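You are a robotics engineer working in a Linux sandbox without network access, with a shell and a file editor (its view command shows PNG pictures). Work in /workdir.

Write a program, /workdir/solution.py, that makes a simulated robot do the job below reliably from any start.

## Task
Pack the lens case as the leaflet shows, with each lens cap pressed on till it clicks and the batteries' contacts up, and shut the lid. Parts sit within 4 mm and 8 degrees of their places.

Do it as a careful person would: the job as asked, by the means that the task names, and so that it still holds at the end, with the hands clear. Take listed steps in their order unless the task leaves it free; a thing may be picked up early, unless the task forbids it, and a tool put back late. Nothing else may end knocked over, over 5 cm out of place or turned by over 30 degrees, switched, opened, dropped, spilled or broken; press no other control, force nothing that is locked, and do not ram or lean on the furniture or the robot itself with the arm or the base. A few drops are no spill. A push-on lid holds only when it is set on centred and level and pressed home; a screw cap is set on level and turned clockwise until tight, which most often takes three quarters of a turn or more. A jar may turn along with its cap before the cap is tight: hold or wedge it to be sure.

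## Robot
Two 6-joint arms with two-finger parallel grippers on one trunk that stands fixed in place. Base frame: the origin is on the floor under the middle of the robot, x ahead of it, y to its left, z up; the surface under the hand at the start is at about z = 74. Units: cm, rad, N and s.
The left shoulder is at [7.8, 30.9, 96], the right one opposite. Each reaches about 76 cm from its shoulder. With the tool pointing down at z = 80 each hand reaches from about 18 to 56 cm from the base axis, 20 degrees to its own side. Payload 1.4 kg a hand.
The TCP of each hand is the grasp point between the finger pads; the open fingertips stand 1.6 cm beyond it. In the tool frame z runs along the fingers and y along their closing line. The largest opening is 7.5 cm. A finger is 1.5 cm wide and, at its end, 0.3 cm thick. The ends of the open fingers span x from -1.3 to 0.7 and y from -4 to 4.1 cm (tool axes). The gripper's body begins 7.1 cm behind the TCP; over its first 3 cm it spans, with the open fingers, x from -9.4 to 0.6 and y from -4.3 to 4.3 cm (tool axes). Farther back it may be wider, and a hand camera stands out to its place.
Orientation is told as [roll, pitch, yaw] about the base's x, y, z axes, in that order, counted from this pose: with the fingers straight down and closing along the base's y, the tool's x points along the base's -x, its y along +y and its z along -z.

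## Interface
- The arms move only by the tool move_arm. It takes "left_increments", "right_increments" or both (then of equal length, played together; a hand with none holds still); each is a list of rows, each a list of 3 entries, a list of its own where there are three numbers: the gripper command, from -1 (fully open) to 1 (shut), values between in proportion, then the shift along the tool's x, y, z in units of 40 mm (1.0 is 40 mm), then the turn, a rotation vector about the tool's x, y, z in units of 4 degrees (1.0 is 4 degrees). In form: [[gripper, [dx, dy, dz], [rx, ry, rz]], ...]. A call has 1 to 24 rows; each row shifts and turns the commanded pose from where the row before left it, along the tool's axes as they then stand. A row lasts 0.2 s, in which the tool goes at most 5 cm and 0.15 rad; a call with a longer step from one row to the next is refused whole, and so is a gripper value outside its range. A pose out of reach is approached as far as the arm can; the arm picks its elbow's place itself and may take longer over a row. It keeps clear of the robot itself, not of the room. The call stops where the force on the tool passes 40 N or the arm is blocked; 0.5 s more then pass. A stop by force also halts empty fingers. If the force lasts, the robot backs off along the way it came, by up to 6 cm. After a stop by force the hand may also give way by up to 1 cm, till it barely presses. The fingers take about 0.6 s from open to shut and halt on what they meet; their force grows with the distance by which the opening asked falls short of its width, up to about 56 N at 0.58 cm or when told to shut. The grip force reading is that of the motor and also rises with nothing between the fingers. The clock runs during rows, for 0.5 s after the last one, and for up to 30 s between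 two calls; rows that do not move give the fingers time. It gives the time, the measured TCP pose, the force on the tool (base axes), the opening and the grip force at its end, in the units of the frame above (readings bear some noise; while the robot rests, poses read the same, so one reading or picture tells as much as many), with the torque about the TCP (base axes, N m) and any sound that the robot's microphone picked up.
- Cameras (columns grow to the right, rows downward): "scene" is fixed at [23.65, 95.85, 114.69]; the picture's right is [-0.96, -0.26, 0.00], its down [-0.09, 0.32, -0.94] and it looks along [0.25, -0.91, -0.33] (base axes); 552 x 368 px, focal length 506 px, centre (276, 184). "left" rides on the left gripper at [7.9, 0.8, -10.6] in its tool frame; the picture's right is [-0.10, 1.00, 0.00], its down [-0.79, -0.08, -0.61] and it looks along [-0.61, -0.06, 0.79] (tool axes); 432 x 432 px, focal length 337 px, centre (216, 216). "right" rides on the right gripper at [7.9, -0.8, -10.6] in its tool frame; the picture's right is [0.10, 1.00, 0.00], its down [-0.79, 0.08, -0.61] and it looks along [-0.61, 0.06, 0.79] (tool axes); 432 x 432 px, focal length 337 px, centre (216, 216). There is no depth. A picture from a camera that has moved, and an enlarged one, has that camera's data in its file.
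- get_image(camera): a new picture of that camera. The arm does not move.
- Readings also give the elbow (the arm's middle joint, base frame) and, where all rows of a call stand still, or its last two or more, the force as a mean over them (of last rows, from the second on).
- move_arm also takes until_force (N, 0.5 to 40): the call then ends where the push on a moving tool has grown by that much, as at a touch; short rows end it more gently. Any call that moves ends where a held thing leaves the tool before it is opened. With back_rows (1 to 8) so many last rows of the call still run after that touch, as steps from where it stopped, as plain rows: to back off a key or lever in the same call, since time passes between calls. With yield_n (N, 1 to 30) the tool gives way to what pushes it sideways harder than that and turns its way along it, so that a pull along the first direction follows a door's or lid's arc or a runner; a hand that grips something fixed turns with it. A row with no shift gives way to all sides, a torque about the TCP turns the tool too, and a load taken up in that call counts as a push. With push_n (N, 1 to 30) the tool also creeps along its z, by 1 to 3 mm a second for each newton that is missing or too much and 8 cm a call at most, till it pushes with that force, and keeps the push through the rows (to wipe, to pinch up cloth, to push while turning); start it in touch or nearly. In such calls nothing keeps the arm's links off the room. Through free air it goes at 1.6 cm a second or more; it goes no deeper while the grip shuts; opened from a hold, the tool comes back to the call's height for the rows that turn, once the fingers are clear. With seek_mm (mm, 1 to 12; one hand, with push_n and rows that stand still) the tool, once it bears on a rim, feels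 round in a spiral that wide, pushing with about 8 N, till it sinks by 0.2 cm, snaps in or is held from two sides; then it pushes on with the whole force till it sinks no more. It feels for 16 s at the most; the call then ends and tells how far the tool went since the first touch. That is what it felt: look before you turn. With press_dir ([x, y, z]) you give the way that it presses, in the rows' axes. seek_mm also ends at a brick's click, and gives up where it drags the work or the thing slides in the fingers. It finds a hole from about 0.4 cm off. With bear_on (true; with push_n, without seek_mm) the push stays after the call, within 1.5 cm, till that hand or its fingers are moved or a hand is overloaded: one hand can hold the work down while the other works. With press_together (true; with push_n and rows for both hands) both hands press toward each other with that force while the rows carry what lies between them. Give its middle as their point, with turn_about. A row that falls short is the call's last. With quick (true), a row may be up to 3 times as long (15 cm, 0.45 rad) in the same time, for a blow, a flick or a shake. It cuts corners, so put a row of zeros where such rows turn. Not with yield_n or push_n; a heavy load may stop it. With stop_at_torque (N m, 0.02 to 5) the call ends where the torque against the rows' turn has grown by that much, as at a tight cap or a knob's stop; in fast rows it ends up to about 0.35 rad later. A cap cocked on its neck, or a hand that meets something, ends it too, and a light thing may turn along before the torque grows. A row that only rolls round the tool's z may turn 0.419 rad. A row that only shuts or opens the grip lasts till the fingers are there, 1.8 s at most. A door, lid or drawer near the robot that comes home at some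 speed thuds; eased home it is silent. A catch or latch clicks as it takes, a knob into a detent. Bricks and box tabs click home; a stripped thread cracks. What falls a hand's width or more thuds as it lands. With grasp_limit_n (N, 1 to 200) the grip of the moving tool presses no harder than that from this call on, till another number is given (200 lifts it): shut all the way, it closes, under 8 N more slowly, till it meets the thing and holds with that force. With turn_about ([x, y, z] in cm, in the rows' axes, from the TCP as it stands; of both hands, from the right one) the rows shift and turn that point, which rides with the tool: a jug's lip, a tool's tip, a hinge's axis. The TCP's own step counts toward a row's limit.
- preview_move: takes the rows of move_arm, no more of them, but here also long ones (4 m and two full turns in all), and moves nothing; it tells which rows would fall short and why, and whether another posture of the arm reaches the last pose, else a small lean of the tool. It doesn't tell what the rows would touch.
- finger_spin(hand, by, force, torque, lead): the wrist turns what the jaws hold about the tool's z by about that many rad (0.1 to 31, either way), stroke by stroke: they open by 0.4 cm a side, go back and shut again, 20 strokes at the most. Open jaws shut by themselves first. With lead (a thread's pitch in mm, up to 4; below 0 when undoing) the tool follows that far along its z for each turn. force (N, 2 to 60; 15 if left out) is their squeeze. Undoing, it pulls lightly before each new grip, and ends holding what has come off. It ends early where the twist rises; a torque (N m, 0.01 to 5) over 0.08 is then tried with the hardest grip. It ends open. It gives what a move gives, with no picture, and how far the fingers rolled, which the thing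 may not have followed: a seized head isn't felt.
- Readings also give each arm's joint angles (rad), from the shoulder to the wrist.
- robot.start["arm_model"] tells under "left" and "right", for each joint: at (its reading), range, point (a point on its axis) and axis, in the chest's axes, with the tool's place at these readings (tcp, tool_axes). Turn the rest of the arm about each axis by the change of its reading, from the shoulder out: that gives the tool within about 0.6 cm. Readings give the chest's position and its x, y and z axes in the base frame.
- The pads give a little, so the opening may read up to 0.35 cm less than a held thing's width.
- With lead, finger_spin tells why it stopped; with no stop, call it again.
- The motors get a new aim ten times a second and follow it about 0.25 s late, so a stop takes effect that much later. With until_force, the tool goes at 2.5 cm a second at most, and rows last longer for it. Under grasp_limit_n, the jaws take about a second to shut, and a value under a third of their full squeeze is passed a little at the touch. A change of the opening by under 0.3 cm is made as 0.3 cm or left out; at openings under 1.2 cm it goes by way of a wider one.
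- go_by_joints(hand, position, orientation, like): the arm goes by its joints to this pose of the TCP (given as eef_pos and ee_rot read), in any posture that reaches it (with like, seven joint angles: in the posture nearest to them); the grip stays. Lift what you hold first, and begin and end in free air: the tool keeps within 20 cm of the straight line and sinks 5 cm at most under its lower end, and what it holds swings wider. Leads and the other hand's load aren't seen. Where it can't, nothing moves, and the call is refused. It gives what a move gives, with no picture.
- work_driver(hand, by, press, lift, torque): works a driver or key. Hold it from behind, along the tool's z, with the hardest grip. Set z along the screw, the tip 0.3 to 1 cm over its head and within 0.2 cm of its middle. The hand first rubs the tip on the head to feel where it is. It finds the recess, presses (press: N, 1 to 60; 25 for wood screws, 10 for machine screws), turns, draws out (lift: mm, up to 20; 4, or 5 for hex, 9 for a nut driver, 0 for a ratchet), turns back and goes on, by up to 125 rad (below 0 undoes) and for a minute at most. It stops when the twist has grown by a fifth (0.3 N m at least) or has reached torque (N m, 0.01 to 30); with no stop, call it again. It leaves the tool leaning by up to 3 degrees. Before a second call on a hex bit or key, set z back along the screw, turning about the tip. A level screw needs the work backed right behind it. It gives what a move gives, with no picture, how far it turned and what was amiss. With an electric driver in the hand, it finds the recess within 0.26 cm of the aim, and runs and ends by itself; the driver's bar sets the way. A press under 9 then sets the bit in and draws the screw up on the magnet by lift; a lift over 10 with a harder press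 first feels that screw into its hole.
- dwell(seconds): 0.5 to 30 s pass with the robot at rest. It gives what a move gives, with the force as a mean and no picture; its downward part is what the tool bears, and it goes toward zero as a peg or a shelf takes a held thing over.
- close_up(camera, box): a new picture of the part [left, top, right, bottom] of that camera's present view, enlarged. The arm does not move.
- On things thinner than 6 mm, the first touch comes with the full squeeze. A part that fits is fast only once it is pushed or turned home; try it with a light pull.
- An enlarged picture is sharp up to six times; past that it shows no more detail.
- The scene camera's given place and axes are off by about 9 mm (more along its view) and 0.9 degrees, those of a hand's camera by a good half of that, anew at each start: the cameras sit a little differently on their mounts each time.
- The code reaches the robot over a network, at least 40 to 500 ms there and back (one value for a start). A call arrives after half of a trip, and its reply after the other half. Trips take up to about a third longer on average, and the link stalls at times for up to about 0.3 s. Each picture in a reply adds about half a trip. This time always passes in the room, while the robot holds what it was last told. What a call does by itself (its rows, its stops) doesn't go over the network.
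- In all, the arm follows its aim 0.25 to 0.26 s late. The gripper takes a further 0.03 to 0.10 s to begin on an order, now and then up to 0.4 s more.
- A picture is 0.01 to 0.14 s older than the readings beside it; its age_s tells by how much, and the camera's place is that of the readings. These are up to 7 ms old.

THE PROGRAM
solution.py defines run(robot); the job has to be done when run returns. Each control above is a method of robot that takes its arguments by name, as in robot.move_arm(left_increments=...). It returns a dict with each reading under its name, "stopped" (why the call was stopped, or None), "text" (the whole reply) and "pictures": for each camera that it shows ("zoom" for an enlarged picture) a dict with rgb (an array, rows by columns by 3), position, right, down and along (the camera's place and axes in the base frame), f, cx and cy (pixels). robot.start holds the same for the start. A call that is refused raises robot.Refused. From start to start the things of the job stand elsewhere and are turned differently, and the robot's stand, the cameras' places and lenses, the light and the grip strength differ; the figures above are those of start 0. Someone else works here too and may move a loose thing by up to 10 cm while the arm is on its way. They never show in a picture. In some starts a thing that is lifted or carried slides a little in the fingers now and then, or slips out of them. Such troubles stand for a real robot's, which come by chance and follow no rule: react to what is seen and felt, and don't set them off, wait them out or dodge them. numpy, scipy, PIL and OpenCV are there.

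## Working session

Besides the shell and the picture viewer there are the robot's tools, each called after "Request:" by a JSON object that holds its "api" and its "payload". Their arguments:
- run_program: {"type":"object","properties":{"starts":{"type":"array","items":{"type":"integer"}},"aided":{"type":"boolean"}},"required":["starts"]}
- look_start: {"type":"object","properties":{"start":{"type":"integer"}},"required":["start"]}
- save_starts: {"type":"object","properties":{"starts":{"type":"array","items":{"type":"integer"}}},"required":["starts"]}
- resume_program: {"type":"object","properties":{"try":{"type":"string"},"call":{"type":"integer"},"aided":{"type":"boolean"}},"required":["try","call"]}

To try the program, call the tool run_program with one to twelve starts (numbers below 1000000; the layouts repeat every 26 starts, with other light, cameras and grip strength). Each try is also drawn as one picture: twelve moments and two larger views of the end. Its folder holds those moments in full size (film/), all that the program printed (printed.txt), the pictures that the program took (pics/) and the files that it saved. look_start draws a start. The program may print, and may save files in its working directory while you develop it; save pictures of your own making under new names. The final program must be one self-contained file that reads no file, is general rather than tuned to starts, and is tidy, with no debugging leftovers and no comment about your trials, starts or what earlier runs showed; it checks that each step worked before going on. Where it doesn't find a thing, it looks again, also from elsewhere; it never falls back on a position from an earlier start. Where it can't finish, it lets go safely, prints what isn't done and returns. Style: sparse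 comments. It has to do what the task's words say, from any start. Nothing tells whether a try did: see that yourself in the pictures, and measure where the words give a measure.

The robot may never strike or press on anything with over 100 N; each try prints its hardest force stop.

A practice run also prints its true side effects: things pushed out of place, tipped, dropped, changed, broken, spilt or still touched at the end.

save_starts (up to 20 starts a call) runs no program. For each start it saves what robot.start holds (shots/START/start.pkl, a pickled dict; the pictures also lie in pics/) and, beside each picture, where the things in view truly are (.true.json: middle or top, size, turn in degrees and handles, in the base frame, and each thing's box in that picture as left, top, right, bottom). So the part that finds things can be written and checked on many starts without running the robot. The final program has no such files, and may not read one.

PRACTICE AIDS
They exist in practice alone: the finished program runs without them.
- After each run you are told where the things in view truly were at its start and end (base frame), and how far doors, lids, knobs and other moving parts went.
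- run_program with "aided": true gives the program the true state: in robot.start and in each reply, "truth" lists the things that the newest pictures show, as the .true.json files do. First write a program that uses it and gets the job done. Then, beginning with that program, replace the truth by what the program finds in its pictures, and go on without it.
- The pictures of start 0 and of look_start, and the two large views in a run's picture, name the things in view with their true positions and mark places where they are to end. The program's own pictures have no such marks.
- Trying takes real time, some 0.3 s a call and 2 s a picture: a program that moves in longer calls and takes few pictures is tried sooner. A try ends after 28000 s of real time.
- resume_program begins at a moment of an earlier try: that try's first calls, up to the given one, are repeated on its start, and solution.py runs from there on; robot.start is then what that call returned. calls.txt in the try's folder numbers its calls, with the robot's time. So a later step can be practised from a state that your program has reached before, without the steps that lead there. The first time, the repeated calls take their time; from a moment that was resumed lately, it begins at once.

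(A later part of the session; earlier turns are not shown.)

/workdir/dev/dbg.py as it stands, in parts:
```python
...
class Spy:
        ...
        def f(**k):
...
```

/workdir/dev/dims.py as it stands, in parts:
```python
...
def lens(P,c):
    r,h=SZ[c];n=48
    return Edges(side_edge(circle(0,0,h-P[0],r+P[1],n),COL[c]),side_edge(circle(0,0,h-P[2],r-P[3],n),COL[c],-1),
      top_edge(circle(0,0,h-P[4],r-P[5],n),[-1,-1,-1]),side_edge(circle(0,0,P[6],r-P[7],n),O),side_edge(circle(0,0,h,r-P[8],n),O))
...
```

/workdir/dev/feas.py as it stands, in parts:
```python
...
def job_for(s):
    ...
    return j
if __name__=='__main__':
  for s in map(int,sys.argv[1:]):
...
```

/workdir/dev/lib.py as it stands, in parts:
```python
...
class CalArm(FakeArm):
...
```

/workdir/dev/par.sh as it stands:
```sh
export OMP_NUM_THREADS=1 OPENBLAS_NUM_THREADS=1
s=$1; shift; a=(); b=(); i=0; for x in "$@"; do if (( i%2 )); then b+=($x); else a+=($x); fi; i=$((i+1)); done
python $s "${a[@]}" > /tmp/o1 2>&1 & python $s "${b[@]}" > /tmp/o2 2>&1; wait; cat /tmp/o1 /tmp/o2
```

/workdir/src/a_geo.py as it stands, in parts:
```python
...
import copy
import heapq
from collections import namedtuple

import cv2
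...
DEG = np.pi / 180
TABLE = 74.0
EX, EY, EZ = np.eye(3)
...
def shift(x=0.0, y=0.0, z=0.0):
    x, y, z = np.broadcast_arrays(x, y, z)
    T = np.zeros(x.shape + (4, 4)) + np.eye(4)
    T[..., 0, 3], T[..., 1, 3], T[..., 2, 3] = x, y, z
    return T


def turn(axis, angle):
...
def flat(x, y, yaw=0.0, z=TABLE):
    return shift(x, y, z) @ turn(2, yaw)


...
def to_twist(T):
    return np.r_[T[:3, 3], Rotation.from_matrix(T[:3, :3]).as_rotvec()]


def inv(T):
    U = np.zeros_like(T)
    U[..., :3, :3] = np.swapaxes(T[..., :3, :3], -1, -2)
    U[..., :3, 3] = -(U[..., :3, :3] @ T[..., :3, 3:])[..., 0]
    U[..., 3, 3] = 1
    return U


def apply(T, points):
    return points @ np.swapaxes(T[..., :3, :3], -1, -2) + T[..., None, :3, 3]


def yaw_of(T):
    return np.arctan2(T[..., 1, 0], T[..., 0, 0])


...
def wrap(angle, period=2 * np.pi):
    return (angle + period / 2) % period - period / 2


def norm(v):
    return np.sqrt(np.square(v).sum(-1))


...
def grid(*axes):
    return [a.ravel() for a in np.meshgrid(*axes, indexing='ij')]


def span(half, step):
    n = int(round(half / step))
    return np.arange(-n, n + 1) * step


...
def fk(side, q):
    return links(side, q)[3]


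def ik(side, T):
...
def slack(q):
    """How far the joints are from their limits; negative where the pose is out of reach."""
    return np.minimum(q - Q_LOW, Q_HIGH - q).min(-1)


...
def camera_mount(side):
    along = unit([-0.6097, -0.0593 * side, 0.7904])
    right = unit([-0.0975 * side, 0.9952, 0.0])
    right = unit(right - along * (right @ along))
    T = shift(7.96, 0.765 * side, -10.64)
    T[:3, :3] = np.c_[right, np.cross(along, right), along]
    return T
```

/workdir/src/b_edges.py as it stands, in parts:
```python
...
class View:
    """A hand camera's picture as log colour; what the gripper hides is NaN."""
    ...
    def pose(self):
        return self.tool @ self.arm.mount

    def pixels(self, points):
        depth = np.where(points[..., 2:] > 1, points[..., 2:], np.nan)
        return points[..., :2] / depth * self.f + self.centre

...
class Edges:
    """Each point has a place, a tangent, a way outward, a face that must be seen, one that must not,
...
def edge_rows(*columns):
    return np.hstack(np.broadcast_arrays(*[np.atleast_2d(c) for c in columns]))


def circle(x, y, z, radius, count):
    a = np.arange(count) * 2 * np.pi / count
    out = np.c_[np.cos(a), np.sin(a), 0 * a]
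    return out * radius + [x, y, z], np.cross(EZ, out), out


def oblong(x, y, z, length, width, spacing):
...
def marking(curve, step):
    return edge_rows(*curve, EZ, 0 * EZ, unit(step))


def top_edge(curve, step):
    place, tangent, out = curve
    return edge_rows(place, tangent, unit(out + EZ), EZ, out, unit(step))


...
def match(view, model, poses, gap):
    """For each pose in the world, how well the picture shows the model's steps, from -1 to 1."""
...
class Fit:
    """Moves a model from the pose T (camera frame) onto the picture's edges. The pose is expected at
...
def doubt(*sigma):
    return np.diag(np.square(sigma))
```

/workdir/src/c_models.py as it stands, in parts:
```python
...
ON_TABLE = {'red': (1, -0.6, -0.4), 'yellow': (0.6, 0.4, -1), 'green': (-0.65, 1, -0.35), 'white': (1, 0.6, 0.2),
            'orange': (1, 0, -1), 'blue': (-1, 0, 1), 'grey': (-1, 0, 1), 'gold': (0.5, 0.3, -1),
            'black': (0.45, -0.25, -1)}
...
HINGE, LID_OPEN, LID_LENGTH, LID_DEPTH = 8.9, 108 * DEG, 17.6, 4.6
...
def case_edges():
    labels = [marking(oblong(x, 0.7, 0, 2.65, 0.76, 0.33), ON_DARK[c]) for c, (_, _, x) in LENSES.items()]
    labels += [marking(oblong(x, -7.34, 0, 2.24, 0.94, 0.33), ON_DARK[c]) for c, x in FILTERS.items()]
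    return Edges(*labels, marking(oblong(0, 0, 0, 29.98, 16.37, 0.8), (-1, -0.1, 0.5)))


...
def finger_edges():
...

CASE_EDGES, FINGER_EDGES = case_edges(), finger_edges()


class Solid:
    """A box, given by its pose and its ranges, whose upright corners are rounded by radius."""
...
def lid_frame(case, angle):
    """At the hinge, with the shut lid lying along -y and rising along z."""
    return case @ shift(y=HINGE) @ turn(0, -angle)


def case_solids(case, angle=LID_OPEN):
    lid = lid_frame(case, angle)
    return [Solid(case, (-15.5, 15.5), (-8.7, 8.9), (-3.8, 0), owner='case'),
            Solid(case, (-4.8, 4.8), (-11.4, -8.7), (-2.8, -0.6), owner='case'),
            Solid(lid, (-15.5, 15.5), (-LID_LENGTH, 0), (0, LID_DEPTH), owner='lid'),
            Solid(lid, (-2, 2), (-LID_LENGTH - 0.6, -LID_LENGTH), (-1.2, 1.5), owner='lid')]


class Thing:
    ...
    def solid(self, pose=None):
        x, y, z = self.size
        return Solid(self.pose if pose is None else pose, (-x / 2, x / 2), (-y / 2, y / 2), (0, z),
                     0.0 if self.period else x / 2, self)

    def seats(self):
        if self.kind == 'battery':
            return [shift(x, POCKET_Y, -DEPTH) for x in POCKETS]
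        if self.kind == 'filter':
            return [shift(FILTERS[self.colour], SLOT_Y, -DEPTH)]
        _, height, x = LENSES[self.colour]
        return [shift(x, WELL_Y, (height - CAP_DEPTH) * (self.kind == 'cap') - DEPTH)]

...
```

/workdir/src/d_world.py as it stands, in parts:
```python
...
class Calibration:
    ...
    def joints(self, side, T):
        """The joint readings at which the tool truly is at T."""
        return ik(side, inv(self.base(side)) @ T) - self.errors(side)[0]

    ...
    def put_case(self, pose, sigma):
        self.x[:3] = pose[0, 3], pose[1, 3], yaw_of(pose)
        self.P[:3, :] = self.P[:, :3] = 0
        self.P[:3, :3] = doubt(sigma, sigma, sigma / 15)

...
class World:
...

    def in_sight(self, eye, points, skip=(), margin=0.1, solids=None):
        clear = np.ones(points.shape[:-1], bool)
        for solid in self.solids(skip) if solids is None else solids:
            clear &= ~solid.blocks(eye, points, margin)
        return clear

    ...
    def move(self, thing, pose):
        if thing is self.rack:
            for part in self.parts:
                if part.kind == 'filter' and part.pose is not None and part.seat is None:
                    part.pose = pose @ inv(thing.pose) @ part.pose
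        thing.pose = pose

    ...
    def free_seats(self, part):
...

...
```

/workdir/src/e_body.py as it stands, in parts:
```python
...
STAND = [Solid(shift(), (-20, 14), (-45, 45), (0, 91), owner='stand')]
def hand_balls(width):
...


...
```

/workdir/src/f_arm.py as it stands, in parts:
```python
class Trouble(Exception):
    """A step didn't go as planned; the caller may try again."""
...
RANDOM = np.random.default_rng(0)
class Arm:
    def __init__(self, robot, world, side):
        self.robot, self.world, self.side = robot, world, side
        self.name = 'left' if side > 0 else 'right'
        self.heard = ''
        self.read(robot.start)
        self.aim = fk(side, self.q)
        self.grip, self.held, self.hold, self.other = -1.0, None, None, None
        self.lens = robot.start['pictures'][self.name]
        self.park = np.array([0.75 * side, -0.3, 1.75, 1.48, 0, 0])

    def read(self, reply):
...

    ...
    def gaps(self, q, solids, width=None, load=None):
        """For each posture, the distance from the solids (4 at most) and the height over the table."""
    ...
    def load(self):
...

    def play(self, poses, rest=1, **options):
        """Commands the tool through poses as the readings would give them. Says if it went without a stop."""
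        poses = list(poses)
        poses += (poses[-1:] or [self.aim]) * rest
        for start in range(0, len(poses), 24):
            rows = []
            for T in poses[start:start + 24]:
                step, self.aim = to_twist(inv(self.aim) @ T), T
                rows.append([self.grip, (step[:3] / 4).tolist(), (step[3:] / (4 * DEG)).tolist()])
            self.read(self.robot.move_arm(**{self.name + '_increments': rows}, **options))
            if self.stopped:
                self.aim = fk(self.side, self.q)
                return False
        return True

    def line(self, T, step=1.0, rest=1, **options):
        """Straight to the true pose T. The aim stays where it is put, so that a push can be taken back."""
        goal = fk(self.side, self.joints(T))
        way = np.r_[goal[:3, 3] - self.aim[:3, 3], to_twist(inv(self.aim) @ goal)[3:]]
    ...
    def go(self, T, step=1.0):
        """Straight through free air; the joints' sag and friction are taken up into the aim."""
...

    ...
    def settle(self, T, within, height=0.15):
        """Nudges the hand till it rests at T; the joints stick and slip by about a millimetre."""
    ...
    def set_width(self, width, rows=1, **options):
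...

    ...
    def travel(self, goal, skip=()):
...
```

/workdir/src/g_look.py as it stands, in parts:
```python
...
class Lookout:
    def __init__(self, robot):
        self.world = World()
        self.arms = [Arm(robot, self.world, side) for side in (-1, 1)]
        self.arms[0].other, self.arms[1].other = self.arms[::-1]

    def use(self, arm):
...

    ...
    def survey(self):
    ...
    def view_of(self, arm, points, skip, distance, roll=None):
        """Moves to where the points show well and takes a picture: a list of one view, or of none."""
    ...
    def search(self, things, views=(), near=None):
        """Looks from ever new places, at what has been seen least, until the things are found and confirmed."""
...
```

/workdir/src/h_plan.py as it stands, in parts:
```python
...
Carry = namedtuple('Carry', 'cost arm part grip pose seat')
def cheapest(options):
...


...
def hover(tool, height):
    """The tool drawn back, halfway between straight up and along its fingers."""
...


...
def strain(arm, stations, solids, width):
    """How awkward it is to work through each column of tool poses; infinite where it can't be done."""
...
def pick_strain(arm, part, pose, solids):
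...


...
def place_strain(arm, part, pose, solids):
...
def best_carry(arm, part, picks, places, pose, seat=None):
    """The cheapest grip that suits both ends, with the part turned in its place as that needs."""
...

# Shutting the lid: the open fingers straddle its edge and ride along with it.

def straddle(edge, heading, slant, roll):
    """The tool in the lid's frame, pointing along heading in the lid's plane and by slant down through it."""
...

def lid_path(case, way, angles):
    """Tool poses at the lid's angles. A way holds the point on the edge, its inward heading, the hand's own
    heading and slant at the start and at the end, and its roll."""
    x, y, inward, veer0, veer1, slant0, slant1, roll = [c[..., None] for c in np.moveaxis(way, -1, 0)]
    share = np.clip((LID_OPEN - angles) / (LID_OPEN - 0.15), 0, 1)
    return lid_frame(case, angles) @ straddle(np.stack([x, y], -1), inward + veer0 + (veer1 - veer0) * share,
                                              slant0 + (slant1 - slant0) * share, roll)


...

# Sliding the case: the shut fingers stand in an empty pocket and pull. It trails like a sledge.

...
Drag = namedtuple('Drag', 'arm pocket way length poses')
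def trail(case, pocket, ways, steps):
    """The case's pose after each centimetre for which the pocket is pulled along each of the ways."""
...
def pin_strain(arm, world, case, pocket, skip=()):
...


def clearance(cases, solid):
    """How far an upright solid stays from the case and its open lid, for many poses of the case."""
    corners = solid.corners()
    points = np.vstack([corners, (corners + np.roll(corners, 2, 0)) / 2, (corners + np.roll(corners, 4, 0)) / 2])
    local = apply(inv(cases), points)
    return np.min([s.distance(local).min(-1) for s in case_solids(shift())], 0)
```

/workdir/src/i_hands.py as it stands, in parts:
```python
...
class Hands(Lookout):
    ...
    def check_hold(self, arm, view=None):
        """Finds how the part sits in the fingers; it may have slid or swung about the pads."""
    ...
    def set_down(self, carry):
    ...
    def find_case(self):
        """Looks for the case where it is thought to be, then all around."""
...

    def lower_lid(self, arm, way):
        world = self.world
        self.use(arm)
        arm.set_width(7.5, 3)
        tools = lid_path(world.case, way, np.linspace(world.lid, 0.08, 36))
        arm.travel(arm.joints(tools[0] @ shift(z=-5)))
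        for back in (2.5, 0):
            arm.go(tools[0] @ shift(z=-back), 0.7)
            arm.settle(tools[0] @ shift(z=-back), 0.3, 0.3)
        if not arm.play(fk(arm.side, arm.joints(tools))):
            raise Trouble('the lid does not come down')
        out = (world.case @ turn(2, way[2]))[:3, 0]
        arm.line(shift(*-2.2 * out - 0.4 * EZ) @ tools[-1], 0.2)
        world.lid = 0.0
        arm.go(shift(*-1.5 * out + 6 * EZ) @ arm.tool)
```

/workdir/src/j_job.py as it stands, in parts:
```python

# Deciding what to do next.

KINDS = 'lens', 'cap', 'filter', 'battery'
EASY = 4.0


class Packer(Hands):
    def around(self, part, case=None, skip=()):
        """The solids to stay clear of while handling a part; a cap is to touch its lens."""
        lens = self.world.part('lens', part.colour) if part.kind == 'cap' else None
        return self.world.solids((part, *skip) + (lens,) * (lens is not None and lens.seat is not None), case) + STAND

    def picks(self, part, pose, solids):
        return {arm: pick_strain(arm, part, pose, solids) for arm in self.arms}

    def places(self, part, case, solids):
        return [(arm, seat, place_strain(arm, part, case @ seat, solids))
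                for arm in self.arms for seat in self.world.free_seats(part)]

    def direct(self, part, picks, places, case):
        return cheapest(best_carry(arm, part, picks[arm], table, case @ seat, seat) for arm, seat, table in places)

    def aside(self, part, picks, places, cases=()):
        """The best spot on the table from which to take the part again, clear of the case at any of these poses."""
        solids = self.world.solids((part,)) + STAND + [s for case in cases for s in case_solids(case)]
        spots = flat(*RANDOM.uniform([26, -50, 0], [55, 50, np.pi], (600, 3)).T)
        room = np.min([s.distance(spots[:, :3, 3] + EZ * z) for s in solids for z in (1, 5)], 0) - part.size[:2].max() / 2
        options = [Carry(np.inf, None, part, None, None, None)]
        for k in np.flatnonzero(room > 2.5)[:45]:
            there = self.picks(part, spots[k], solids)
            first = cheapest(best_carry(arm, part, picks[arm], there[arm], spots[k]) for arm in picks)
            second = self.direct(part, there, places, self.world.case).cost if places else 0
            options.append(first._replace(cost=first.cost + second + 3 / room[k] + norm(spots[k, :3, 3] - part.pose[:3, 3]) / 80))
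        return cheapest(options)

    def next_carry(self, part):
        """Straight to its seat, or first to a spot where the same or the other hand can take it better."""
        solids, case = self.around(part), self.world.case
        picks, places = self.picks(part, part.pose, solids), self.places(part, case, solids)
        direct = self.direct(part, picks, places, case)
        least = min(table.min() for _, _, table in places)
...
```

```bash
cd /workdir/dev; cat > lid2.py <<'E'
from lib import *
S=pickle.load(open('/workdir/runs/022_start22/state540.pkl','rb'));w=World();w.calibration.x=S['x'];w.case_known=True
J=json.load(open('/workdir/runs/022_start22/pics/594_right.json'));print(J)
rgb=cv2.imread('/workdir/runs/022_start22/pics/594_right.png')[...,::-1]
C=np.eye(4);C[:3,:3]=np.c_[J['right'],J['down'],J['along']];C[:3,3]=J['position']
T0=C@inv(camera_mount(-1));a=CalArm('right',w.calibration);a.q=ik(-1,T0);a.width=7.5
v=View(dict(rgb=rgb,f=J['f'],cx=J['cx'],cy=J['cy']),a)
xs,ys=np.meshgrid(np.arange(-20,20,0.04),np.arange(12,-14,-0.04))
uv=v.pixels(apply(inv(v.pose)@w.case,np.c_[xs.ravel(),ys.ravel(),0*xs.ravel()+4.6])).reshape(*xs.shape,2).astype(np.float32)-.5
im=cv2.remap(np.ascontiguousarray(rgb),uv[...,0],uv[...,1],cv2.INTER_CUBIC)
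for x in range(-20,20,1): cv2.line(im,(int((x+20)*25),0),(int((x+20)*25),8+12*(x%5==0)),(0,255,255),1)
for y in range(-14,12,1): cv2.line(im,(0,int((12-y)*25)),(8+12*(y%5==0),int((12-y)*25)),(0,255,255),1)
cv2.imwrite('/workdir/view/a.png',im[...,::-1])
E
python lid2.py
```

```text
{'position': [38.22, -9.79, 112.1], 'right': [-0.4672, -0.7592, -0.4531], 'down': [-0.867, 0.2928, 0.4034], 'along': [-0.1735, 0.5813, -0.7949], 'f': 337.2, 'cx': 216.0, 'cy': 216.0, 'age_s': 0.016}
```

View /workdir/view/a.png

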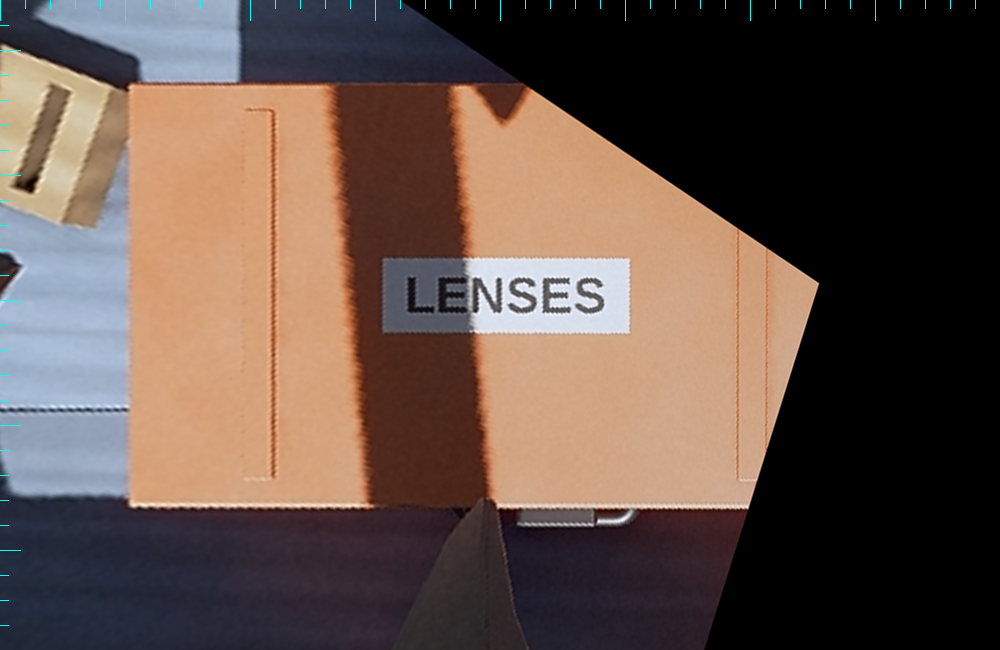

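```bash
cd /workdir; python - <<'E'
def sub(p,a,b):
    s=open(p).read();assert s.count(a)==1,(p,a,s.count(a));open(p,'w').write(s.replace(a,b))
def between(p,a,b,new):
    s=open(p).read();i=s.index(a);j=s.index(b,i) if b else len(s);open(p,'w').write(s[:i]+new+s[j:])
# lid
between('src/h_plan.py','def lid_path','# Sliding the case','''def lid_angles(way, start, gap, count):
    """From the angle start down to where the led point is gap above the case."""
    return np.linspace(start, -gap / way[..., 1], count, axis=-1)


def lid_path(case, way, angles):
    """Tool poses at the lid's angles. A way holds the point on the edge, its inward heading, the hand's own
    heading and slant at the start and at the end, and its roll."""
    x, y, inward, veer0, veer1, slant0, slant1, roll = [c[..., None] for c in np.moveaxis(way, -1, 0)]
    share = np.clip((LID_OPEN - angles) / (LID_OPEN - 0.15), 0, 1)
    return lid_frame(case, angles) @ straddle(np.stack([x, y], -1), inward + veer0 + (veer1 - veer0) * share,
                                              slant0 + (slant1 - slant0) * share, roll)


def plan_lid(arm, world, case, skip=()):
    """The cheapest way for this arm to lead the lid down: (cost, arm, way)."""
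    edges = [(x, -LID_LENGTH, np.pi / 2) for x in (-13, -9, -5, 5, 9, 13)] + [(-15.5, -15, 0), (15.5, -15, np.pi)]
    k, *rest = grid(range(len(edges)), span(0.9, 0.3), span(0.9, 0.3), span(0.6, 0.2), [0.45, 0.58], [-np.pi / 2, np.pi / 2])
    ways = np.c_[(np.array(edges)[k], *rest)]
    ways = ways[slack(arm.joints(lid_path(case, ways, np.full((1, 1), world.lid))[:, 0])) > 0.04]
    angles = lid_angles(ways, world.lid, 2.2, 7)
    tools = lid_path(case, ways, angles)
    tools, angles = np.concatenate([tools[:, :1] @ shift(z=-5), tools], 1), np.c_[angles[:, 0], angles]
    q = arm.joints(tools)
    room = slack(q).min(1)
    cost = 0.1 / (np.abs(room) + 0.05) + np.square(ways[:, 3:6]).sum(1) + np.abs(np.diff(q, axis=1)).max((1, 2))
    best = np.argsort(np.where(room > 0.04, cost, np.inf))[:min(600, (room > 0.04).sum())]
    solids, hand = world.solids(('lid', *skip), case) + STAND, hand_balls(7.5)
    for station in range(7, -1, -1):
        if len(best):
            points = apply(inv(lid_frame(shift(), angles[best, station])) @ inv(case) @ tools[best, station], hand[:, :3])
            lid = np.min([s.distance(points + HINGE * EY) - hand[:, 3] for s in case_solids(shift(), 0)[2:]], (0, 2))
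            best = best[(arm.gaps(q[best, station], solids, 7.5) > [0.1 if station == 7 else 0.5, 1]).all(1) & (lid > 0.1)]
    return (cost[best[0]], arm, ways[best[0]]) if len(best) else (np.inf, arm, None)


''')
between('src/h_plan.py','def clearance',None,'''def outline(thing):
    """Upright discs (x, y, radius, height) that stand for a thing seen from above."""
    if thing.kind == 'rack':
        points = apply(thing.pose, oblong(0, 0, 0, *thing.size[:2] - 1, 1.5)[0])
        return edge_rows(points[:, :2], 0.7, 2)
    return edge_rows(thing.pose[:2, 3], (norm(thing.size[:2]) if thing.period else thing.size[0]) / 2, thing.size[2] + 0.5)


def clearance(cases, discs):
    """How far each disc stays from the case, its handle and its open lid, for many poses of the case."""
    x, y, _ = np.moveaxis(apply(inv(cases), discs[:, :3]), -1, 0)
    back = np.where(discs[:, 3] <= 2, HINGE + 0.5, HINGE + 3.7 + 0.33 * discs[:, 3])
    boxes = (np.abs(x) - 15.5, np.maximum(y - back, -8.7 - y)), (np.abs(x) - 4.8, np.abs(y + 9.4) - 2)
    return np.min([np.hypot(np.maximum(a, 0), np.maximum(b, 0)) for a, b in boxes], 0) - discs[:, 2]
''')
sub('src/c_models.py',"CASE_EDGES, FINGER_EDGES = case_edges(), finger_edges()\n","""CASE_EDGES, FINGER_EDGES = case_edges(), finger_edges()
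LID_EDGES = Edges(marking(oblong(0, 0.2 - HINGE, 3.9, 10.15, 3.05, 0.4), ON_TABLE['blue']),
                  top_edge(oblong(0, -HINGE, 3.9, 31, 17.4, 1.5), ON_TABLE['orange']))
""")
sub('src/f_arm.py',"""            if self.stopped:
                self.aim = fk(self.side, self.q)
                return False
        return True
""","""            if self.stopped:
                self.aim = fk(self.side, self.q)
            if self.held is not None and self.width < self.held_width - 0.45:
                raise Trouble(f'the {self.held.name} has slipped out')
            if self.stopped:
                return False
        return True
""")
sub('src/f_arm.py',"self.grip, self.held, self.hold, self.other = -1.0, None, None, None","self.grip, self.other = -1.0, None\n        self.held, self.hold, self.held_width = None, None, 0.0")
sub('src/g_look.py',"        self.world = World()\n","        self.world, self.lost = World(), None\n")
between('src/i_hands.py','    def lower_lid',None,'''    def lower_lid(self, arm, way):
        world = self.world
        self.use(arm)
        arm.set_width(7.5, 3)
        tools = lid_path(world.case, way, lid_angles(way, world.lid, 1.3, 36))
        arm.travel(arm.joints(tools[0] @ shift(z=-5)))
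        for back in (2.5, 0):
            arm.go(tools[0] @ shift(z=-back), 0.7)
            arm.settle(tools[0] @ shift(z=-back), 0.3, 0.3)
        if not arm.play(fk(arm.side, arm.joints(tools))):
            raise Trouble('the lid does not come down')
        out = -(world.case @ turn(2, way[2]))[:3, 0]
        arm.line(shift(*2.4 * out - 0.3 * EZ) @ tools[-1], 0.2)
        world.lid = 0.0
        arm.go(shift(*1.2 * out + 6 * EZ) @ arm.tool)

    def see_lid(self, arm):
        """Measures the lid's angle; a lid whose outside doesn't show at all is taken to be wide open."""
        world, angles = self.world, np.radians(np.arange(-3, 60, 0.5))
        points = apply(lid_frame(world.case, 0), LID_EDGES.place[::4])
        world.lid = LID_OPEN
        for distance in (30, 36):
            for view in self.view_of(arm, points, ('case', 'lid', *world.parts), distance):
                scores = match(view, LID_EDGES, lid_frame(world.case, angles), 0.3)
                fit = Fit(view, LID_EDGES, inv(view.pose) @ lid_frame(world.case, angles[scores.argmax()]),
                          (0.8, 0.4, 0.2, 0.1), doubt(0.4, 0.4, 0.2, 0.05, 0.004, 0.015))
                if fit.support > 0.5 and fit.count > 40:
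                    world.lid = max(-to_twist(inv(world.case) @ fit.world)[3], 0)
                    return

    def put_back(self, arm):
        """Stands the held part on the table, however it sits in the fingers."""
        part, grip = arm.held, inv(arm.hold)
        solids = self.world.solids((part,)) + STAND
        spots = free_spots(part, solids, 3000)[0]
        tool = spots @ grip
        cost = strain(arm, [tool, shift(z=2.5) @ tool, hover(tool, 5)], solids, np.full(len(spots), min(arm.width + 1.8, 7.5)))
        cost += norm(tool[:, :3, 3] - arm.tool[:3, 3]) / 15
        if not np.isfinite(cost.min()):
            raise Trouble(f'there is nowhere to put the {part.name}')
        self.set_down(Carry(cost.min(), arm, part, grip, spots[cost.argmin()], None))
''')
sub('src/h_plan.py',"# Shutting the lid:","""def free_spots(part, solids, count):
    \"\"\"Random poses on the table with room around them, and how much.\"\"\"
    spots = flat(*RANDOM.uniform([26, -50, -np.pi], [55, 50, np.pi], (count, 3)).T)
    room = np.min([s.distance(spots[:, :3, 3] + EZ * z) for s in solids for z in (1, 5)], 0) - part.size[:2].max() / 2
    return spots[room > 2.5], room[room > 2.5]


# Shutting the lid:""")
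open('src/j_job.py','w').write('''

# Deciding what to do next.

KINDS = 'lens', 'cap', 'filter', 'battery'
LIMIT = {'take': 5.5, 'lens': 4.5, 'cap': 4.5, 'filter': 4.5, 'battery': 4.5, 'lid': 4.0}
Need = namedtuple('Need', 'part strain limit')


class Planner(Hands):
    def around(self, part, case=None, skip=()):
        """The solids to stay clear of while handling a part; a cap is to touch its lens."""
        lenses = [p for p in self.world.parts if part.kind == 'cap' and p.colour == part.colour and p.seat is not None]
        return self.world.solids((part, *skip, *lenses), case) + STAND

    def picks(self, part, pose, solids):
        return {arm: pick_strain(arm, part, pose, solids) for arm in self.arms}

    def places(self, part, case, solids):
        return [(arm, seat, place_strain(arm, part, case @ seat, solids))
                for arm in self.arms for seat in self.world.free_seats(part)]

    def direct(self, part, picks, places, case):
        return cheapest(best_carry(arm, part, picks[arm], table, case @ seat, seat) for arm, seat, table in places)

    def aside(self, part, case, avoid=()):
        """To the best spot on the table from which to take the part to its seat once the case is at this pose."""
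        picks = self.picks(part, part.pose, self.around(part))
        places = self.places(part, case, self.around(part, case, self.world.loose()))
        solids = self.world.solids((part,)) + STAND + case_solids(case)
        options = [Carry(np.inf, None, part, None, None, None)]
        for spot, room in list(zip(*free_spots(part, solids + list(avoid), 800)))[:50]:
            there = self.picks(part, spot, solids)
            first = cheapest(best_carry(arm, part, picks[arm], there[arm], spot) for arm in picks)
            second = min(self.direct(part, there, places, case).cost, 10)
            options.append(first._replace(cost=first.cost + second + 4 / room + norm(spot[:3, 3] - part.pose[:3, 3]) / 80))
        return cheapest(options)

    def next_carry(self, part, skip=()):
        """Straight to its seat, or first to a spot where the same or the other hand can take it better."""
        solids, case = self.around(part, skip=skip), self.world.case
        picks, places = self.picks(part, part.pose, solids), self.places(part, case, solids)
        direct = self.direct(part, picks, places, case)
        least = min(table.min() for _, _, table in places) + min(table.min() for table in picks.values())
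        if skip:
            return direct._replace(cost=least)
        if direct.cost <= least + {'cap': 1.5, 'filter': 10}.get(part.kind, 3):
            return direct
        relay = self.aside(part, case)
        return direct if direct.cost < relay.cost else relay

    def unblock(self, parts):
        """Takes away a neighbour that keeps the hands from one of these parts."""
        standing = [p for p in self.world.loose() if p.kind != 'filter' and p.pose is not None]
        for part in parts:
            near = sorted(set(standing) - {part}, key=lambda p: norm(p.pose[:2, 3] - part.pose[:2, 3]))[:4]
            for others in [[p] for p in near] + [near]:
                if others and np.isfinite(self.next_carry(part, others).cost):
                    keep_out = [Solid(part.pose, (-9, 9), (-9, 9), (0, 6), 9)]
                    carry = cheapest(self.aside(other, self.world.case, keep_out) for other in others)
                    if np.isfinite(carry.cost):
                        return carry
        raise Trouble(f'the {parts[0].name} is out of reach')

    def taking(self, part):
        """The need to reach a part; only the case's own share of the strain counts against the limit."""
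        def strain_at(case):
            solids = self.around(part, case, self.world.loose())
            return min(pick_strain(arm, part, part.pose, solids).min() for arm in self.arms)
        return Need(part, strain_at, max(LIMIT['take'], strain_at(shift(x=500)) + 1.5))

    def placing(self, part, seat):
        earlier = [p for p in self.world.loose() if KINDS.index(p.kind) <= KINDS.index(part.kind)]

        def strain_at(case):
            solids = self.around(part, case, self.world.loose())
            solids += [p.solid(case @ s) for p in earlier for s in p.seats() if norm(s[:2, 3] - seat[:2, 3]) > 1]
            return min(place_strain(arm, part, case @ seat, solids).min() for arm in self.arms)
        return Need(part, strain_at, LIMIT[part.kind])

    def shutting(self):
        def strain_at(case):
            return min(plan_lid(arm, self.world, case, self.world.loose())[0] for arm in self.arms)
        return Need(None, strain_at, LIMIT['lid'])

    def pull_options(self, case, pockets, discs, least):
        """Every drag from this pose by an arm that reaches a pocket, with the discs that it comes too near."""
        ways = circle(0, 0, 0, 1, 16)[0][:, :2]
        corners = case_solids(shift())[0].corners()
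        front = min(apply(self.world.case, corners)[:, 0].min() - 0.5, 21)
        for pocket in pockets:
            cost, arm = cheapest((pin_strain(arm, self.world, case, pocket, self.world.loose()).min(), arm) for arm in self.arms)
            if cost < 5:
                poses = trail(case, pocket, ways, 11)
                near = np.logical_or.accumulate(clearance(poses, discs) < least, 1)
                on_table = apply(poses, corners)[..., 0].min(-1) > front
                for k, length in zip(*grid(range(len(ways)), (3, 5, 7, 9, 11))):
                    if on_table[k, length - 1]:
                        yield Drag(arm, pocket, ways[k], length, poses[k, :length]), near[k, length - 1], cost

    def plan_drags(self, needs, spare):
        """The cheapest drags after which all needs are met, and the parts to take out of their way first.
        spare holds the needs to reach those parts that can be taken at present."""
        world, movable = self.world, {need.part for need in spare}
        things = [t for t in world.loose() + [world.rack] if t.pose is not None]
        owners = np.array([t for t in things for _ in outline(t)] + [None] * len(world.leaflet_outline()))
        discs = np.vstack([outline(t) for t in things] + [world.leaflet_outline()])
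        least = np.minimum(clearance(world.case, discs) - 0.2, 1.5)
        pockets = {tuple(seat[:2, 3]) for p in world.loose('lens') + world.loose('battery') for seat in world.free_seats(p)}
        heap, order, tried, expanded = [(0.0, 0, (), frozenset(), False)], itertools.count(1), set(), set()

        def cell(case, size):
            return tuple(np.round(np.r_[case[:2, 3], 18 * yaw_of(case)] / size))

        def holds(need, drag):
            return all(need.strain(case) < need.limit - 0.7 for case in drag.poses[:-3:-1])

        def pinned(drag):
            return pin_strain(drag.arm, world, drag.poses[-1], drag.pocket, world.loose()).min() < 5

        while heap and len(tried) < 2500:
            cost, _, drags, in_way, done = heapq.heappop(heap)
            if done:
                return drags, in_way
            case = drags[-1].poses[-1] if drags else world.case
            if drags and cell(case, 2) not in tried:
                unmet = next((need for need in needs if not holds(need, drags[-1])), None)
                if unmet:
                    needs = [unmet] + [need for need in needs if need is not unmet]
                elif pinned(drags[-1]):
                    buried = {need.part for need in spare if not holds(need, drags[-1])} - in_way
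                    heapq.heappush(heap, (cost + 3 * len(buried), next(order), drags, in_way | buried, True))
                else:
                    continue
                tried.add(cell(case, 2))
            if len(drags) < 4 and cell(case, 4) not in expanded and (not drags or pinned(drags[-1])):
                expanded.add(cell(case, 4))
                for drag, near, effort in self.pull_options(case, map(np.array, sorted(pockets)), discs, least):
                    met = frozenset(owners[near]) - in_way
                    if met <= movable and cell(drag.poses[-1], 2) not in tried:
                        extra = 2.5 + drag.length / 6 + effort / 2 + 3 * len(met)
                        heapq.heappush(heap, (cost + extra, next(order), drags + (drag,), in_way | met, False))
        return None

    def next_move(self):
        """The next carry or drag. The case is slid first, till all that remains to be done is in reach."""
        world, loose = self.world, self.world.loose()
        due = next(world.loose(kind) for kind in KINDS if world.loose(kind))
        takes = [self.taking(p) for p in loose if p.pose is not None]
        spare = [need for need in takes if need.part.kind != 'filter' and need.strain(world.case) <= need.limit]
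        needs = [need for need in takes if need not in spare and np.isfinite(need.limit)] + [self.shutting()]
        needs += [self.placing(p, seat) for p in {p.name: p for p in loose}.values() for seat in world.free_seats(p)]
        unmet = [need for need in needs if need.strain(world.case) > need.limit]
        urgent = [need for need in unmet if need.part and need.part.kind == due[0].kind]
        plan = unmet and self.hopeful and self.plan_drags(unmet + [n for n in needs if n not in unmet], spare)
        self.hopeful = self.hopeful and plan is not None
        carries = [] if plan else [self.next_carry(p) for p in due if p.pose is not None]
        if not plan and urgent and not any(np.isfinite(carry.cost) for carry in carries):
            plan, self.hopeful = self.plan_drags(urgent[:1], spare), True
        if plan:
            return self.clear_way(*plan, due)
        if not carries:
            raise Trouble(f'the {due[0].name} was not found')
        carry = min(carries, key=lambda carry: carry.cost + 2 * carry.part.failures)
        return carry if np.isfinite(carry.cost) else self.unblock([c.part for c in carries])

    def clear_way(self, drags, in_way, due):
        """Packs or sets aside one of the parts in the case's way; with none left, the first drag."""
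        if not in_way:
            return drags[0]
        swept = [s for drag in drags for case in drag.poses[::2] for s in case_solids(case)]
        options = []
        for part in in_way:
            carry = self.next_carry(part) if part in due else None
            if not (carry and carry.seat is not None and carry.cost < 6
                    and all(norm(carry.seat[:2, 3] - drag.pocket) > 1 for drag in drags) and part.kind != 'battery'):
                carry = self.aside(part, drags[-1].poses[-1], swept)
            options.append(carry)
        carry = cheapest(options)
        return carry if np.isfinite(carry.cost) else self.unblock(list(in_way))


class Packer(Planner):
    def __init__(self, robot):
        super().__init__(robot)
        self.hopeful, self.move = True, None

    def pack(self):
        self.survey()
        world, troubles = self.world, 0
        for _ in range(90):
            try:
                if troubles and self.move is not None:
                    self.recover()
                self.step()
                if not world.loose() and world.lid < 3 * DEG:
                    return
            except Trouble as trouble:
                print(trouble)
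                troubles += 1
                if troubles > 20:
                    raise
        raise Trouble('it takes too many steps')

    def step(self):
        world = self.world
        self.move = 'search'
        if world.case_lost:
            self.find_case()
        if self.lost is not None:
            self.search([t for t in world.loose() + [world.rack] if t.kind != 'filter'], near=self.lost)
            self.lost = None
        if world.loose():
            self.move = self.next_move()
            (self.drag if isinstance(self.move, Drag) else self.carry)(self.move)
        else:
            cost, arm, way = cheapest(plan_lid(arm, world, world.case) for arm in self.arms)
            if way is None:
                raise Trouble('the lid is out of reach')
            self.lower_lid(arm, way)
            self.see_lid(arm)
        self.move = None

    def recover(self):
        """Takes back any push, gets the hand clear, and stands a part that it still holds on the table."""
        if isinstance(self.move, Carry):
            self.move.part.failures += 1
        self.move = 'recover'
        for arm in self.arms:
            if arm.held is not None and arm.width < arm.held_width - 0.45:
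                self.lost, arm.held.pose, arm.held = arm.tool[:3, 3], None, None
            arm.line(arm.tool, 0.6)
            if arm.tool[2, 3] < TABLE + 12:
                arm.go(shift(z=3) @ arm.tool, 0.6)
                arm.go(hover(arm.tool, max(TABLE + 12 - arm.tool[2, 3], 0.0)))
            if arm.held is not None:
                self.check_hold(arm)
                self.put_back(arm)

    def withdraw(self):
        for arm in self.arms:
            arm.travel(arm.park)


def run(robot):
    packer = Packer(robot)
    try:
        packer.pack()
        packer.withdraw()
    except Trouble as trouble:
        print('Not finished:', trouble)
''')
sub('src/a_geo.py',"import heapq\n","import heapq\nimport itertools\n")
sub('src/d_world.py',"    def in_sight(self,",'''    def leaflet_outline(self):
        if self.leaflet is None:
            return np.zeros((0, 4))
        x, y = grid(span(21, 1.5), (-0.5, 8))
        return edge_rows(apply(self.leaflet, np.c_[x, y, 0 * x])[:, :2], 0.5, 3.5 + 2 * y[:, None])

    def in_sight(self,''')
E
cat > dev/sim.py <<'E'
from feas import *
def simulate(s,draw=False):
    j=job_for(s);w=j.world;t0=time.process_time();out=[]
    if s==22: w.part('cap','white').pose=flat(56.2,1.3)
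    c0=w.case
    try:
        for _ in range(40):
            if not w.loose(): break
            m=j.next_move()
            if isinstance(m,Drag):
                w.calibration.put_case(m.poses[-1],.1);out.append(f'DRAG({m.arm.name[0]} p{m.pocket[0]:.0f},{m.pocket[1]:.0f} {m.length})')
            else:
                tag=m.part.colour[:1]+m.part.kind[0].upper()+f'{np.degrees(np.arccos(-m.grip[2,2])):.0f}'+m.arm.name[0]
                if m.seat is None: m.part.pose=m.pose;out.append('*'+tag)
                else: m.part.seat=m.seat;out.append(tag+f':{m.cost:.1f}')
        out.append('lid %.1f'%cheapest(plan_lid(a,w,w.case) for a in j.arms)[0])
    except Trouble as t: out.append('TROUBLE '+str(t))
    print(s,' '.join(out),'| moved',(w.case-c0)[:2,3].round(0),round(wrap(yaw_of(w.case)-yaw_of(c0))/DEG),'t%.0f'%(time.process_time()-t0),flush=True)
if __name__=='__main__':
    for s in map(int,sys.argv[1:]): simulate(s)
E
cd dev; time timeout 550 bash par.sh sim.py 0 1 2 3 22 5
```

```text
0 *B0r *B8r *rC0r *gC24r DRAG(r p4,-4 5) DRAG(l p-11,4 11) DRAG(r p10,-4 9) rL24l:2.2 *wL0l wL8r:0.9 *gL24l gL8r:1.1 yL40l:3.6 rC8r:2.3 *gC0l gC8r:2.0 wC24r:4.2 yC48l:6.3 oF16l:1.8 bF24l:2.5 gF32l:3.2 B0r:1.3 B8r:1.6 lid 0.8 | moved [ -2. -24.] 13 t338
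Traceback (most recent call last):
  File "/workdir/dev/sim.py", line 20, in <module>
    for s in map(int,sys.argv[1:]): simulate(s)
                                    ~~~~~~~~^^^
  File "/workdir/dev/sim.py", line 9, in simulate
    m=j.next_move()
  File "/workdir/src/j_job.py", line 155, in next_move
    plan = unmet and self.hopeful and self.plan_drags(unmet + [n for n in needs if n not in unmet], spare)
                                      ~~~~~~~~~~~~~~~^^^^^^^^^^^^^^^^^^^^^^^^^^^^^^^^^^^^^^^^^^^^^^^^^^^^^
  File "/workdir/src/j_job.py", line 107, in plan_drags
    discs = np.vstack([outline(t) for t in things] + [world.leaflet_outline()])
ValueError: all the input array dimensions except for the concatenation axis must match exactly, but along dimension 1, the array at index 0 has size 6 and the array at index 14 has size 4
1 DRAG(l p-3,4 7) DRAG(r p10,-4 3) gL0l:1.0 yL0l:1.1 rL0l:1.3 wL48l:5.8 gC8r:1.2 yC0r:1.2 wC8r:1.3 rC8r:2.0 bF8l:1.4 gF8l:1.4 oF8l:1.5 B0r:1.3 B0r:1.4 lid 1.2 | moved [-7.  3.] 2 t34
3 rL24l:2.1 yL32l:2.7 *wL0l wL24r:1.7 gL40l:3.9 wC0r:2.1 gC8r:2.6 rC32r:4.0 yC48r:6.7 bF8l:1.6 oF16l:1.7 gF16l:1.9 B0r:1.5 B0r:1.5 lid 1.4 | moved [0. 0.] 0 t25
5 gL8r:1.1 yL8l:1.3 rL8l:1.3 wL32l:2.6 gC8r:1.4 yC0r:1.4 rC0r:1.4 wC8r:2.5 bF0l:1.3 oF0l:1.4 gF0l:1.4 B0r:1.3 B16r:2.3 lid 1.4 | moved [0. 0.] 0 t14
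real	5m41.186s
user	6m49.480s
sys	0m4.056s
```

```bash
cd /workdir; cat > dev/ed.py <<'E'
def sub(p,a,b):
    p='/workdir/'+p;s=open(p).read();assert s.count(a)==1,(p,a,s.count(a));open(p,'w').write(s.replace(a,b))
def between(p,a,b,new):
    p='/workdir/'+p;s=open(p).read();i=s.index(a);j=s.index(b,i) if b else len(s);open(p,'w').write(s[:i]+new+s[j:])
E
cd dev; python - <<'E'
from ed import *
between('src/h_plan.py','def outline','def clearance','''def outline(thing):
    """Upright discs (x, y, radius, height) that stand for a thing seen from above."""
    if thing.kind == 'rack':
        points = apply(thing.pose, oblong(0, 0, 0, *thing.size[:2] - 1, 1.5)[0])
        return np.array([[x, y, 0.7, 2] for x, y, _ in points])
    radius = (norm(thing.size[:2]) if thing.period else thing.size[0]) / 2
    return np.array([[*thing.pose[:2, 3], radius, thing.size[2] + 0.5]])


''')
sub('src/d_world.py',"        return edge_rows(apply(self.leaflet, np.c_[x, y, 0 * x])[:, :2], 0.5, 3.5 + 2 * y[:, None])","        return np.c_[apply(self.leaflet, np.c_[x, y, 0 * x])[:, :2], 0 * x + 0.5, 3.5 + 2 * y]")
E
export OMP_NUM_THREADS=1; timeout 400 python -m cProfile -s cumtime sim.py 0 | head -45 | cut -c1-260
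```

```text
(no output)
```

```bash
cd /workdir/dev; cat > prof.py <<'E'
from feas import *
s=int(sys.argv[1]);j=job_for(s);w=j.world
def T(f,n=5):
    t=time.process_time()
    for _ in range(n): r=f()
    return '%.1f ms'%((time.process_time()-t)/n*1e3),r
for p in w.parts:
    n=j.taking(p);print('take',p.name,T(lambda:round(n.strain(w.case),2)),round(n.limit,2),'place',T(lambda:round(j.placing(p,p.seats()[0]).strain(w.case),2)))
print('lid',T(lambda:j.shutting().strain(w.case)))
print('pin',T(lambda:pin_strain(j.arms[0],w,w.case,np.array([3.5,-4]),w.loose()).min()))
print('aside',T(lambda:j.aside(w.parts[0],w.case).cost,1))
print('solids',T(lambda:len(w.solids())))
import cProfile
cProfile.run('for _ in range(30): j.placing(w.parts[0],w.parts[0].seats()[0]).strain(w.case)',sort='tottime')
E
export OMP_NUM_THREADS=1; python prof.py 0 | head -42 | cut -c1-200
```

```text
take red lens ('73.2 ms', np.float64(0.33)) 5.5 place ('75.3 ms', np.float64(0.95))
take yellow lens ('45.7 ms', np.float64(0.37)) 5.5 place ('70.7 ms', np.float64(0.73))
take green lens ('24.5 ms', np.float64(inf)) 5.5 place ('75.9 ms', np.float64(0.61))
take white lens ('45.3 ms', np.float64(0.33)) 5.5 place ('49.7 ms', np.float64(0.55))
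take red cap ('40.5 ms', np.float64(0.34)) 5.5 place ('92.1 ms', np.float64(1.1))
take yellow cap ('40.2 ms', np.float64(inf)) 5.5 place ('110.8 ms', np.float64(0.92))
take green cap ('43.7 ms', np.float64(0.37)) 5.5 place ('95.1 ms', np.float64(0.87))
take white cap ('27.0 ms', np.float64(inf)) 5.5 place ('73.4 ms', np.float64(1.01))
take orange filter ('16.5 ms', np.float64(2.99)) 5.5 place ('27.0 ms', np.float64(0.92))
take blue filter ('14.7 ms', np.float64(0.43)) 5.5 place ('27.9 ms', np.float64(0.94))
take grey filter ('13.6 ms', np.float64(0.45)) 5.5 place ('28.2 ms', np.float64(0.95))
take battery ('15.5 ms', np.float64(0.37)) 5.5 place ('29.7 ms', np.float64(0.93))
take battery ('16.0 ms', np.float64(0.34)) 5.5 place ('29.5 ms', np.float64(0.93))
lid ('250.4 ms', np.float64(1.0620322601166827))
pin ('22.7 ms', np.float64(0.6238618463287935))
aside ('3658.4 ms', np.float64(2.685439001600926))
solids ('1.5 ms', 20)
         95103 function calls in 1.684 seconds

   Ordered by: internal time

   ncalls  tottime  percall  cumtime  percall filename:lineno(function)
       60    0.523    0.009    1.390    0.023 f_arm.py:53(gaps)
      660    0.331    0.001    0.331    0.001 c_models.py:116(distance)
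     3990    0.269    0.000    0.269    0.000 {method 'reduce' of 'numpy.ufunc' objects}
      240    0.060    0.000    0.061    0.000 a_geo.py:57(apply)
     1500    0.045    0.000    0.298    0.000 a_geo.py:77(norm)
     1020    0.036    0.000    0.051    0.000 a_geo.py:26(turn)
       60    0.026    0.000    0.043    0.001 a_geo.py:118(ik)
     2280    0.024    0.000    0.087    0.000 a_geo.py:19(shift)
       60    0.024    0.000    0.061    0.001 a_geo.py:105(links)
       60    0.024    0.000    1.508    0.025 h_plan.py:37(strain)
      660    0.020    0.000    0.020    0.000 {method 'nonzero' of 'numpy.ndarray' objects}
     1050    0.019    0.000    0.034    0.000 a_geo.py:49(inv)
     3300    0.019    0.000    0.025    0.000 _twodim_base_impl.py:176(eye)
      120    0.017    0.000    0.044    0.000 h_plan.py:15(grips)
      300    0.017    0.000    0.025    0.000 a_geo.py:39(from_twist)
     2280    0.016    0.000    0.043    0.000 _stride_tricks_impl.py:481(broadcast_arrays)
      690    0.014    0.000    0.089    0.000 c_models.py:111(__init__)
     7890    0.012    0.000    0.012    0.000 {built-in method numpy.array}
     2280    0.011    0.000    0.012    0.000 _stride_tricks_impl.py:413(_broadcast_shape)
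     7650    0.010    0.000    0.010    0.000 {built-in method numpy.zeros}Exception ignored on flushing sys.stdout:
BrokenPipeError: [Errno 32] Broken pipe
```

```bash
cd /workdir/dev; cat > tilt.py <<'E'
from feas import *
for s in map(int,sys.argv[1:]):
    j=job_for(s);w=j.world
    if s==22: w.part('cap','white').pose=flat(56.2,1.3)
    for p in w.parts:
        w.lid=LID_OPEN;n=j.taking(p);v=n.strain(w.case)
        if v>4:
            r=[]
            for a in (80,72,65,58,0): w.lid=a*DEG;r.append(n.strain(w.case))
            print(s,p.name,(inv(w.case)@p.pose)[:2,3].round(0),'free %.1f'%n.strain(shift(x=500)),'open %.1f'%v,np.round(r,1),flush=True)
E
bash par.sh tilt.py $(seq 0 25) | sort -n
```

```text
0 green lens [-12.  23.] free 0.9 open inf [0.9 0.9 0.9 0.9 0.9]
0 white cap [14. 23.] free 0.7 open inf [0.8 0.8 0.8 0.8 0.7]
0 yellow cap [ 4. 18.] free 0.6 open inf [inf inf inf inf 0.7]
1 white lens [-2. 18.] free 1.2 open inf [inf 2.9 2.2 2.  1.4]
2 battery [-13.  22.] free 0.7 open inf [0.7 0.7 0.7 0.7 0.7]
2 yellow cap [13. 20.] free 0.3 open inf [0.4 0.4 0.4 0.4 0.3]
4 green cap [15. 16.] free 0.3 open inf [3.4 1.7 1.2 0.9 0.3]
6 red cap [10. 25.] free 2.4 open inf [inf inf 3.4 3.1 3.1]
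6 yellow cap [18. 15.] free 0.8 open inf [inf inf inf 3.5 1.2]
7 red lens [-0. 18.] free 0.6 open inf [2.5 1.2 1.  0.8 0.6]
8 orange filter [-11.  20.] free 0.4 open inf [0.5 0.4 0.4 0.4 0.4]
9 white cap [13. 14.] free 0.4 open inf [inf inf inf inf 0.5]
9 yellow cap [-1. 16.] free 0.4 open inf [3.2 3.  1.2 0.8 0.4]
10 white cap [-16.  14.] free 2.3 open inf [inf inf inf inf inf]
10 yellow cap [-2. 26.] free inf open inf [inf inf inf inf inf]
11 green cap [-0. 26.] free 1.2 open inf [1.8 1.5 1.4 1.4 1.3]
12 green lens [ 1. 22.] free 1.4 open inf [2.4 2.1 1.8 1.7 1.4]
12 red cap [11. 24.] free 1.2 open inf [1.5 1.4 1.3 1.3 1.3]
13 white cap [ 6. 22.] free 1.7 open inf [inf inf inf 2.5 2. ]
17 green lens [-2. 17.] free 0.4 open inf [1.3 0.9 0.7 0.6 0.4]
17 grey filter [16. 23.] free 0.6 open inf [0.6 0.6 0.6 0.6 0.6]
17 orange filter [16. 19.] free 0.6 open inf [0.6 0.6 0.6 0.6 0.6]
18 battery [-11.  17.] free 0.5 open inf [2.1 1.6 0.8 0.7 0.5]
18 battery [16. 16.] free 0.4 open inf [inf inf 1.6 1.2 0.4]
19 white cap [ 5. 24.] free 1.3 open inf [inf 2.9 1.9 1.8 1.3]
21 white cap [15. 17.] free 1.8 open inf [inf inf inf inf inf]
22 white cap [-1. 17.] free 0.9 open inf [inf inf inf inf 1.5]
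23 yellow cap [-0. 20.] free 0.4 open inf [0.7 0.7 0.7 0.7 0.5]
24 red cap [12. 17.] free 0.6 open inf [inf inf inf inf 0.6]
24 yellow cap [-6. 28.] free 1.7 open inf [2.5 1.9 1.9 1.9 1.7]
25 white cap [ 5. 18.] free 0.9 open inf [inf inf inf inf  2.]
25 white lens [-4. 19.] free 1.3 open inf [2.9 2.6 2.5 2.5 1.6]
```

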